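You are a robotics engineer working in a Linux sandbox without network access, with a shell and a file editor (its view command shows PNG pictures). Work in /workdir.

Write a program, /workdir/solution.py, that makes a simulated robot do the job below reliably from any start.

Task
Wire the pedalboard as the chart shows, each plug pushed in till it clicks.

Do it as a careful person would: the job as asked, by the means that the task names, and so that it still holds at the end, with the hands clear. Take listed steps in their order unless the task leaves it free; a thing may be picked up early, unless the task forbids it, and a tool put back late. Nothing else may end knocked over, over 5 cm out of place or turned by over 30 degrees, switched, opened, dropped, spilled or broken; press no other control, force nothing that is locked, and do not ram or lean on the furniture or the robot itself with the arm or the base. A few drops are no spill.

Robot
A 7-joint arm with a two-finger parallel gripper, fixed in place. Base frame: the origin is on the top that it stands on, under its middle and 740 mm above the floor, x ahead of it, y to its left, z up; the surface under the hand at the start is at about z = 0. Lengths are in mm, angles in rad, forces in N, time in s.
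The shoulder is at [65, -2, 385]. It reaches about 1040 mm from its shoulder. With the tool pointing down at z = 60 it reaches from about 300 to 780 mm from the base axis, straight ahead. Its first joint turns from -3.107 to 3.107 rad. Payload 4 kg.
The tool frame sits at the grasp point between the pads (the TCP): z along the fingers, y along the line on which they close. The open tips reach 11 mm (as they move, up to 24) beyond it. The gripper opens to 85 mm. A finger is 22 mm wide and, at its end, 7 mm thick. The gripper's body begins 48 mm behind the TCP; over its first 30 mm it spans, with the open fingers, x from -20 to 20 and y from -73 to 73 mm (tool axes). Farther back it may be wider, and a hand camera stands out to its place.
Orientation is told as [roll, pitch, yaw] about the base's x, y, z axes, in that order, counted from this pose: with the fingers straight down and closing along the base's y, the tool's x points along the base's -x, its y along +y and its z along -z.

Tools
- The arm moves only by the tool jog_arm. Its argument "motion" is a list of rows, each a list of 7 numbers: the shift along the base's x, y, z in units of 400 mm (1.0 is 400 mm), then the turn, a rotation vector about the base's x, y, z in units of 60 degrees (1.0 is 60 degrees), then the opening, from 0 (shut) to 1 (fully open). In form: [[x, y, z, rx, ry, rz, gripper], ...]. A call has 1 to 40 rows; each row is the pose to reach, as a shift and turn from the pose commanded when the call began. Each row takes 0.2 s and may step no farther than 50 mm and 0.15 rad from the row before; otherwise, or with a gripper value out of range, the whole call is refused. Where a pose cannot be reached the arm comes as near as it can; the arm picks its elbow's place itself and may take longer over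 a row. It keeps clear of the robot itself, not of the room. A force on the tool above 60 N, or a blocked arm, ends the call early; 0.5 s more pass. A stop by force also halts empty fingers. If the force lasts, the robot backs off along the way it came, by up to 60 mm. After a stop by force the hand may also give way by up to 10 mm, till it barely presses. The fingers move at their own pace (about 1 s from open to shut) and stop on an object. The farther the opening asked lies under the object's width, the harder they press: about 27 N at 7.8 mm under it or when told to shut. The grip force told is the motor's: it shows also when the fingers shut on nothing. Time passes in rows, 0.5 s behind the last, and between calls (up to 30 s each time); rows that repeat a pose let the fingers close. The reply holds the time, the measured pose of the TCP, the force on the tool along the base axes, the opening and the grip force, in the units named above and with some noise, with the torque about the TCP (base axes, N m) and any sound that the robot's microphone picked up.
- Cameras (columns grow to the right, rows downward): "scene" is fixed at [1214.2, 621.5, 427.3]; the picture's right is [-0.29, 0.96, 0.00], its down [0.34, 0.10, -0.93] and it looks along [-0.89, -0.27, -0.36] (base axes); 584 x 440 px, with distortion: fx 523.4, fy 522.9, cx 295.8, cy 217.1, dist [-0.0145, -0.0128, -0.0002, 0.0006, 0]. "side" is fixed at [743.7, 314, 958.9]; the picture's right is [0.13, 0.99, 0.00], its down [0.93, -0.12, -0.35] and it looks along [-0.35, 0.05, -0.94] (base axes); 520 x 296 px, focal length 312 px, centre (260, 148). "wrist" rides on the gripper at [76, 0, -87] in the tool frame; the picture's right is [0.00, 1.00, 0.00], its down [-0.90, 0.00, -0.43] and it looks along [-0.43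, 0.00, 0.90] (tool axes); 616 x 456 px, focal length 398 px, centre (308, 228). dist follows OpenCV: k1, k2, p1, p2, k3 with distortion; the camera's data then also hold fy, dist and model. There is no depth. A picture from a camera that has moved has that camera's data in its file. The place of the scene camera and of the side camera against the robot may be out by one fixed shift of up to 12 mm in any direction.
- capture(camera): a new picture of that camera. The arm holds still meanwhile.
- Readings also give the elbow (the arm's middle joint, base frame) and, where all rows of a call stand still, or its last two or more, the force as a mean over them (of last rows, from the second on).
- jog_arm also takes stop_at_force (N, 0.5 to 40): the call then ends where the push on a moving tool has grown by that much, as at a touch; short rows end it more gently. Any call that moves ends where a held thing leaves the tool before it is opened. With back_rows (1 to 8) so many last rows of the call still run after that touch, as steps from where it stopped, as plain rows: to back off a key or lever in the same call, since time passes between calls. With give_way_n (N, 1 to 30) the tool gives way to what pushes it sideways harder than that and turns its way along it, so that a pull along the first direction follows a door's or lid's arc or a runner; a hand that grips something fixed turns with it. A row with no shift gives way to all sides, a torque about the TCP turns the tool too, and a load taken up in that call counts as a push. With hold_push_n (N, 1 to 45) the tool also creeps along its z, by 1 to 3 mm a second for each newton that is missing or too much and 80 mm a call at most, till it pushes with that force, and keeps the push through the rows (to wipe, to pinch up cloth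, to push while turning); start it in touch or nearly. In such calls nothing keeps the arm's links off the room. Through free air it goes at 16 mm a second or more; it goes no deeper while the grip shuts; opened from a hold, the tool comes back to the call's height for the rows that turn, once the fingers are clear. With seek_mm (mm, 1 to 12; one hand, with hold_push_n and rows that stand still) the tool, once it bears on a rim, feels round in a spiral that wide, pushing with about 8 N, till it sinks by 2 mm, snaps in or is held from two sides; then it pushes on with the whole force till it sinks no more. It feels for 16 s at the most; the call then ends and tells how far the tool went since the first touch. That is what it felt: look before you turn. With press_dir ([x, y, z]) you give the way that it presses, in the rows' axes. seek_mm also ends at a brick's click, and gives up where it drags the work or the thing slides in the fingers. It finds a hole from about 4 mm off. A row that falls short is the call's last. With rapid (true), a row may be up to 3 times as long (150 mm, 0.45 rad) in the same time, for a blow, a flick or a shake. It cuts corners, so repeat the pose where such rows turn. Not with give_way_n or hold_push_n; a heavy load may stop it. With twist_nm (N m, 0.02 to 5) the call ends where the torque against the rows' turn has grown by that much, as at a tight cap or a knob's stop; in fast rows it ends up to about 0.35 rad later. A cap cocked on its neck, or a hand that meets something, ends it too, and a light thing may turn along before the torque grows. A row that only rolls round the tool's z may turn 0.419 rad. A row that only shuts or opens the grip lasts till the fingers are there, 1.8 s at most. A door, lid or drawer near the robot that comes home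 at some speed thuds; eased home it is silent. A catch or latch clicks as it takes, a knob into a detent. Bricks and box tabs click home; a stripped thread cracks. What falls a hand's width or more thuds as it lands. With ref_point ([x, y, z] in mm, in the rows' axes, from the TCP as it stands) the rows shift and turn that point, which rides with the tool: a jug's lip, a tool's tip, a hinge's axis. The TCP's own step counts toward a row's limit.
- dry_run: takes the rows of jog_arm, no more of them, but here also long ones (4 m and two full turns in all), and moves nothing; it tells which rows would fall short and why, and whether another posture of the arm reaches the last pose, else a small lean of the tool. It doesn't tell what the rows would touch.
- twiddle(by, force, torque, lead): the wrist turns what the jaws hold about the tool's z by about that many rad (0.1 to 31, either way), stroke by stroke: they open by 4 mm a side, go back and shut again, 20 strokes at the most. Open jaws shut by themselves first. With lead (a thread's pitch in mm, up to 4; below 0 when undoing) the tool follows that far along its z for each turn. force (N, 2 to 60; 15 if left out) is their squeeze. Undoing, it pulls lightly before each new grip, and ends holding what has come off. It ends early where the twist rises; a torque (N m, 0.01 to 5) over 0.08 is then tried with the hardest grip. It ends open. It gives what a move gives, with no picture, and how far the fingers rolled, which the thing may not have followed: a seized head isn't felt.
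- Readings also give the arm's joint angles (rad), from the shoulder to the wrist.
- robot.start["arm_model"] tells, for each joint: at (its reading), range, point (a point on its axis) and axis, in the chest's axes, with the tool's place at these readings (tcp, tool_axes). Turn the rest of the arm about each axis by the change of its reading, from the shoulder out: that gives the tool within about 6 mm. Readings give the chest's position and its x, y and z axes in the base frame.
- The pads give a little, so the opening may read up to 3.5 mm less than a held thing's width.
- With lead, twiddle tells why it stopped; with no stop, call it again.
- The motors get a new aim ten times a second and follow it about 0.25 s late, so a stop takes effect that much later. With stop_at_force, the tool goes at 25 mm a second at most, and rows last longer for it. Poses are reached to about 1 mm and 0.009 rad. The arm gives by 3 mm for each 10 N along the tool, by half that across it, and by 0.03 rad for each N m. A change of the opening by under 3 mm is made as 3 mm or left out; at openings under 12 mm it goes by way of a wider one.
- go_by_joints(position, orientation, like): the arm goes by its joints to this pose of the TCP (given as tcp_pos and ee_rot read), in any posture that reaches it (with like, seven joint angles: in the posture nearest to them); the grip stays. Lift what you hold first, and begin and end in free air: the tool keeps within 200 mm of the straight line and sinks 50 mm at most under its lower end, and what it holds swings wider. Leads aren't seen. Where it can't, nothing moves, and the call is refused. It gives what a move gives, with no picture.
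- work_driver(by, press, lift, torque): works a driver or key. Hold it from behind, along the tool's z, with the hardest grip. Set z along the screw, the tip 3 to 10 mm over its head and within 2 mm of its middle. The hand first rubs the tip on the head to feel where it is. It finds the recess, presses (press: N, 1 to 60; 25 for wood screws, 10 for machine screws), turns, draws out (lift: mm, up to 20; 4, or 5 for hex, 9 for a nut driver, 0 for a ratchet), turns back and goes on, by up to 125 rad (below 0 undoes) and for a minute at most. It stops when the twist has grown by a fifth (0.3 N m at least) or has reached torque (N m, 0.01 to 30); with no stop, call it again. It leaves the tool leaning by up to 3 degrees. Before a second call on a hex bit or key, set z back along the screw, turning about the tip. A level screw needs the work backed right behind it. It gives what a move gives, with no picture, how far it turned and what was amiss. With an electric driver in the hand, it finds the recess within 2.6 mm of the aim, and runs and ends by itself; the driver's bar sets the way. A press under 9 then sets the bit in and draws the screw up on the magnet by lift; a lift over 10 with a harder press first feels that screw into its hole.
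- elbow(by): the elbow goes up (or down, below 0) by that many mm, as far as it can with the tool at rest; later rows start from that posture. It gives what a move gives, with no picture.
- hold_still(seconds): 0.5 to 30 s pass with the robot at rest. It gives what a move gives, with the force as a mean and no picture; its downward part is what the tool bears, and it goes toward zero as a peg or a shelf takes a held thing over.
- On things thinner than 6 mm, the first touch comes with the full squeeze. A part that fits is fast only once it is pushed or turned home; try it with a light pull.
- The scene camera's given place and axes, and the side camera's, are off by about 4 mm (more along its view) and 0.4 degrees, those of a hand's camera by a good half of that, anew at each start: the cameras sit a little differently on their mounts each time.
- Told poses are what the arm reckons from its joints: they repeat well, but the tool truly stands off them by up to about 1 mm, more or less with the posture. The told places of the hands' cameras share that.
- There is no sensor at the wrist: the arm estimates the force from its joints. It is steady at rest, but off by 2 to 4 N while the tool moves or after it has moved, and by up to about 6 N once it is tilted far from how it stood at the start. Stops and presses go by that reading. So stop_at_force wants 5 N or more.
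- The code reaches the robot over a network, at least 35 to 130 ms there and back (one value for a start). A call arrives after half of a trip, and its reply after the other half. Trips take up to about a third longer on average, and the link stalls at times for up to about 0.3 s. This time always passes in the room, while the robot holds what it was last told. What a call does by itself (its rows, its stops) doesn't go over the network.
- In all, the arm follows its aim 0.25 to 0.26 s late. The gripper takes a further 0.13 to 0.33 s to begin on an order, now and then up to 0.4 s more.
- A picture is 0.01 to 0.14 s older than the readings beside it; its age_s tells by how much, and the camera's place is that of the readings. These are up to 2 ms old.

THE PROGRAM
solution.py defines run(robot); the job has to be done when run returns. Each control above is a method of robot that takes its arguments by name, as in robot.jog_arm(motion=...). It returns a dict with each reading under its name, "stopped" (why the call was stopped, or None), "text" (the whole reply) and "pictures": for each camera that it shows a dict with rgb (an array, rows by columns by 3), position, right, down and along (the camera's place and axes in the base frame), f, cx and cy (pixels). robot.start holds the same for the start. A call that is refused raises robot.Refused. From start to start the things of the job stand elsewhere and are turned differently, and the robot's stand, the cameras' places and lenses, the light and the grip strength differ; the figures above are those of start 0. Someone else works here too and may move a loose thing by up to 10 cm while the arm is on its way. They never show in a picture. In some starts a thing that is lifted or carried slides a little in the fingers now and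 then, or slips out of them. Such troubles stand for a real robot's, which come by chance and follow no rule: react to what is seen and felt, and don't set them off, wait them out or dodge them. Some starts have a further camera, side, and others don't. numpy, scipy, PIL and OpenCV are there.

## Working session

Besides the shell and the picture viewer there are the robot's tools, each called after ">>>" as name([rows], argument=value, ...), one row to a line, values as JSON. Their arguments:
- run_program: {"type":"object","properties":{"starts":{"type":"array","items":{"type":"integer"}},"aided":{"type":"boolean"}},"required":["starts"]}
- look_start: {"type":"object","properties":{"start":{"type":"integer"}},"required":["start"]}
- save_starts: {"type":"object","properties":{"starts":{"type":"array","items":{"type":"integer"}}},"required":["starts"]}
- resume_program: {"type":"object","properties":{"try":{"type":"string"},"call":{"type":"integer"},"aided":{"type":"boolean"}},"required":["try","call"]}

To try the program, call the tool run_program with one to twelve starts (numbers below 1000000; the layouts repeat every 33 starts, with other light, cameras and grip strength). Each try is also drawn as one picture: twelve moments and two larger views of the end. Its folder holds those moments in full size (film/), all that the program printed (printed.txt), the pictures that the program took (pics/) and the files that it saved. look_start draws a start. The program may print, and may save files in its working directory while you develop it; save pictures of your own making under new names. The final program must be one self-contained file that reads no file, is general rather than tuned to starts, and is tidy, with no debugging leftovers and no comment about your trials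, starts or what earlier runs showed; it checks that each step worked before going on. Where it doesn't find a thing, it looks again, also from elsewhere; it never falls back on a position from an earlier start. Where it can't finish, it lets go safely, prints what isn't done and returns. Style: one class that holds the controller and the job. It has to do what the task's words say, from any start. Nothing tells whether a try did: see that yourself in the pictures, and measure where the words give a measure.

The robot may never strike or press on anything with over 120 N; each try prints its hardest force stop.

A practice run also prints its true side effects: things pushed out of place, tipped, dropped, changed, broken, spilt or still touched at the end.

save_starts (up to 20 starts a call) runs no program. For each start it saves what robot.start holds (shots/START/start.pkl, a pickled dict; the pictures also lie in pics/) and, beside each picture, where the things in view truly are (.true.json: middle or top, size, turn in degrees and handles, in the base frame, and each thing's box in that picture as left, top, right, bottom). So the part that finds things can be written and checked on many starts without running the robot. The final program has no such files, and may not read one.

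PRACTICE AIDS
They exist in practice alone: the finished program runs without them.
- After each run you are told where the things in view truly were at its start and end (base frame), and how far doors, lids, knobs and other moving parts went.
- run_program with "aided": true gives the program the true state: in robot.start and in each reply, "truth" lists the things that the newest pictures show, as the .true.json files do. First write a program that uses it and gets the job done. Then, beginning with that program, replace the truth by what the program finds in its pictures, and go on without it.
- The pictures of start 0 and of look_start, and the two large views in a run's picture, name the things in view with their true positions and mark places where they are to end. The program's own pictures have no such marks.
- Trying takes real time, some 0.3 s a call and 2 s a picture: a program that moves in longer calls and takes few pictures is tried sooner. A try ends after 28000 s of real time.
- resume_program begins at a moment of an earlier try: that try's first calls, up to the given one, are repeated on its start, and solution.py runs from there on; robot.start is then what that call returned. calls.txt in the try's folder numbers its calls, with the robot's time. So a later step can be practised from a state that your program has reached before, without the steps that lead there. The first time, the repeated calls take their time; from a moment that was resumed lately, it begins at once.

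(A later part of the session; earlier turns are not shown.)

View /workdir/seq550022.png

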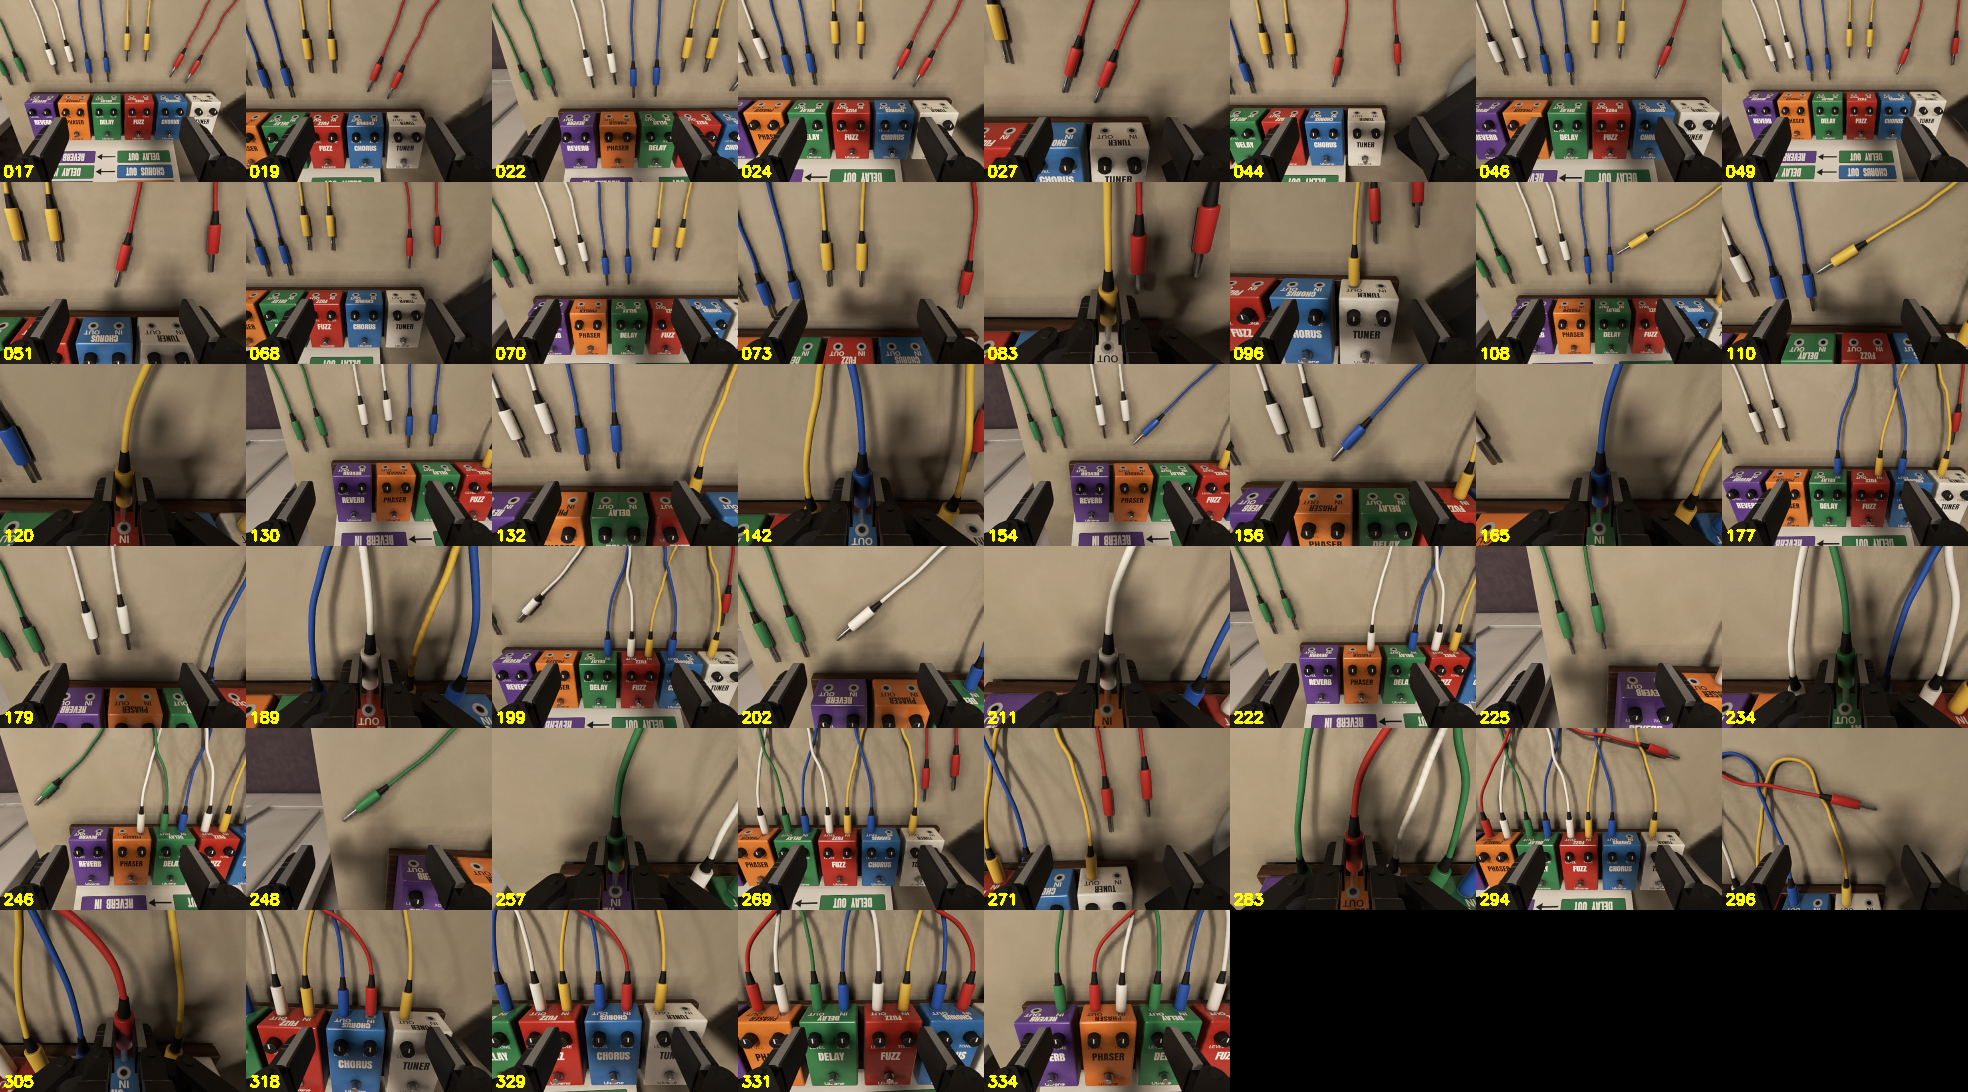

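View /workdir/seq551658.png

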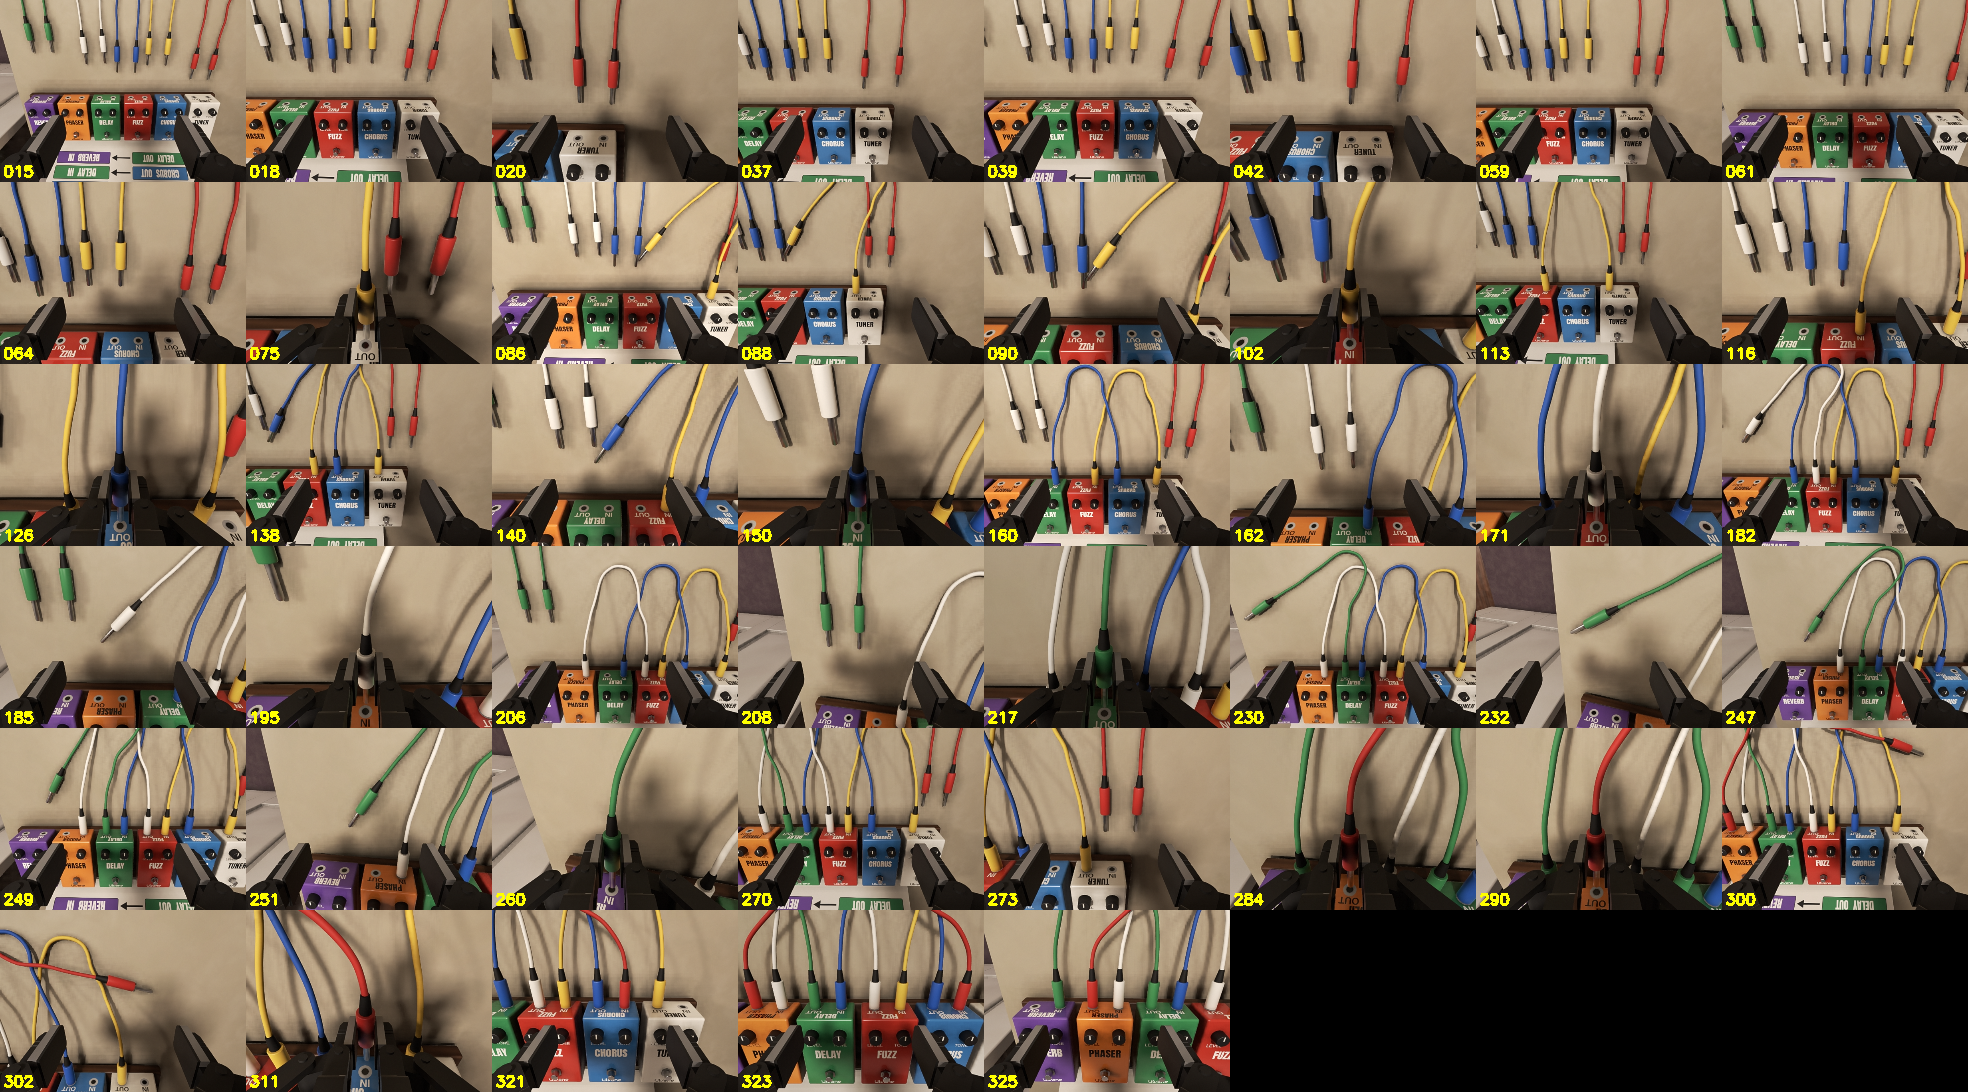

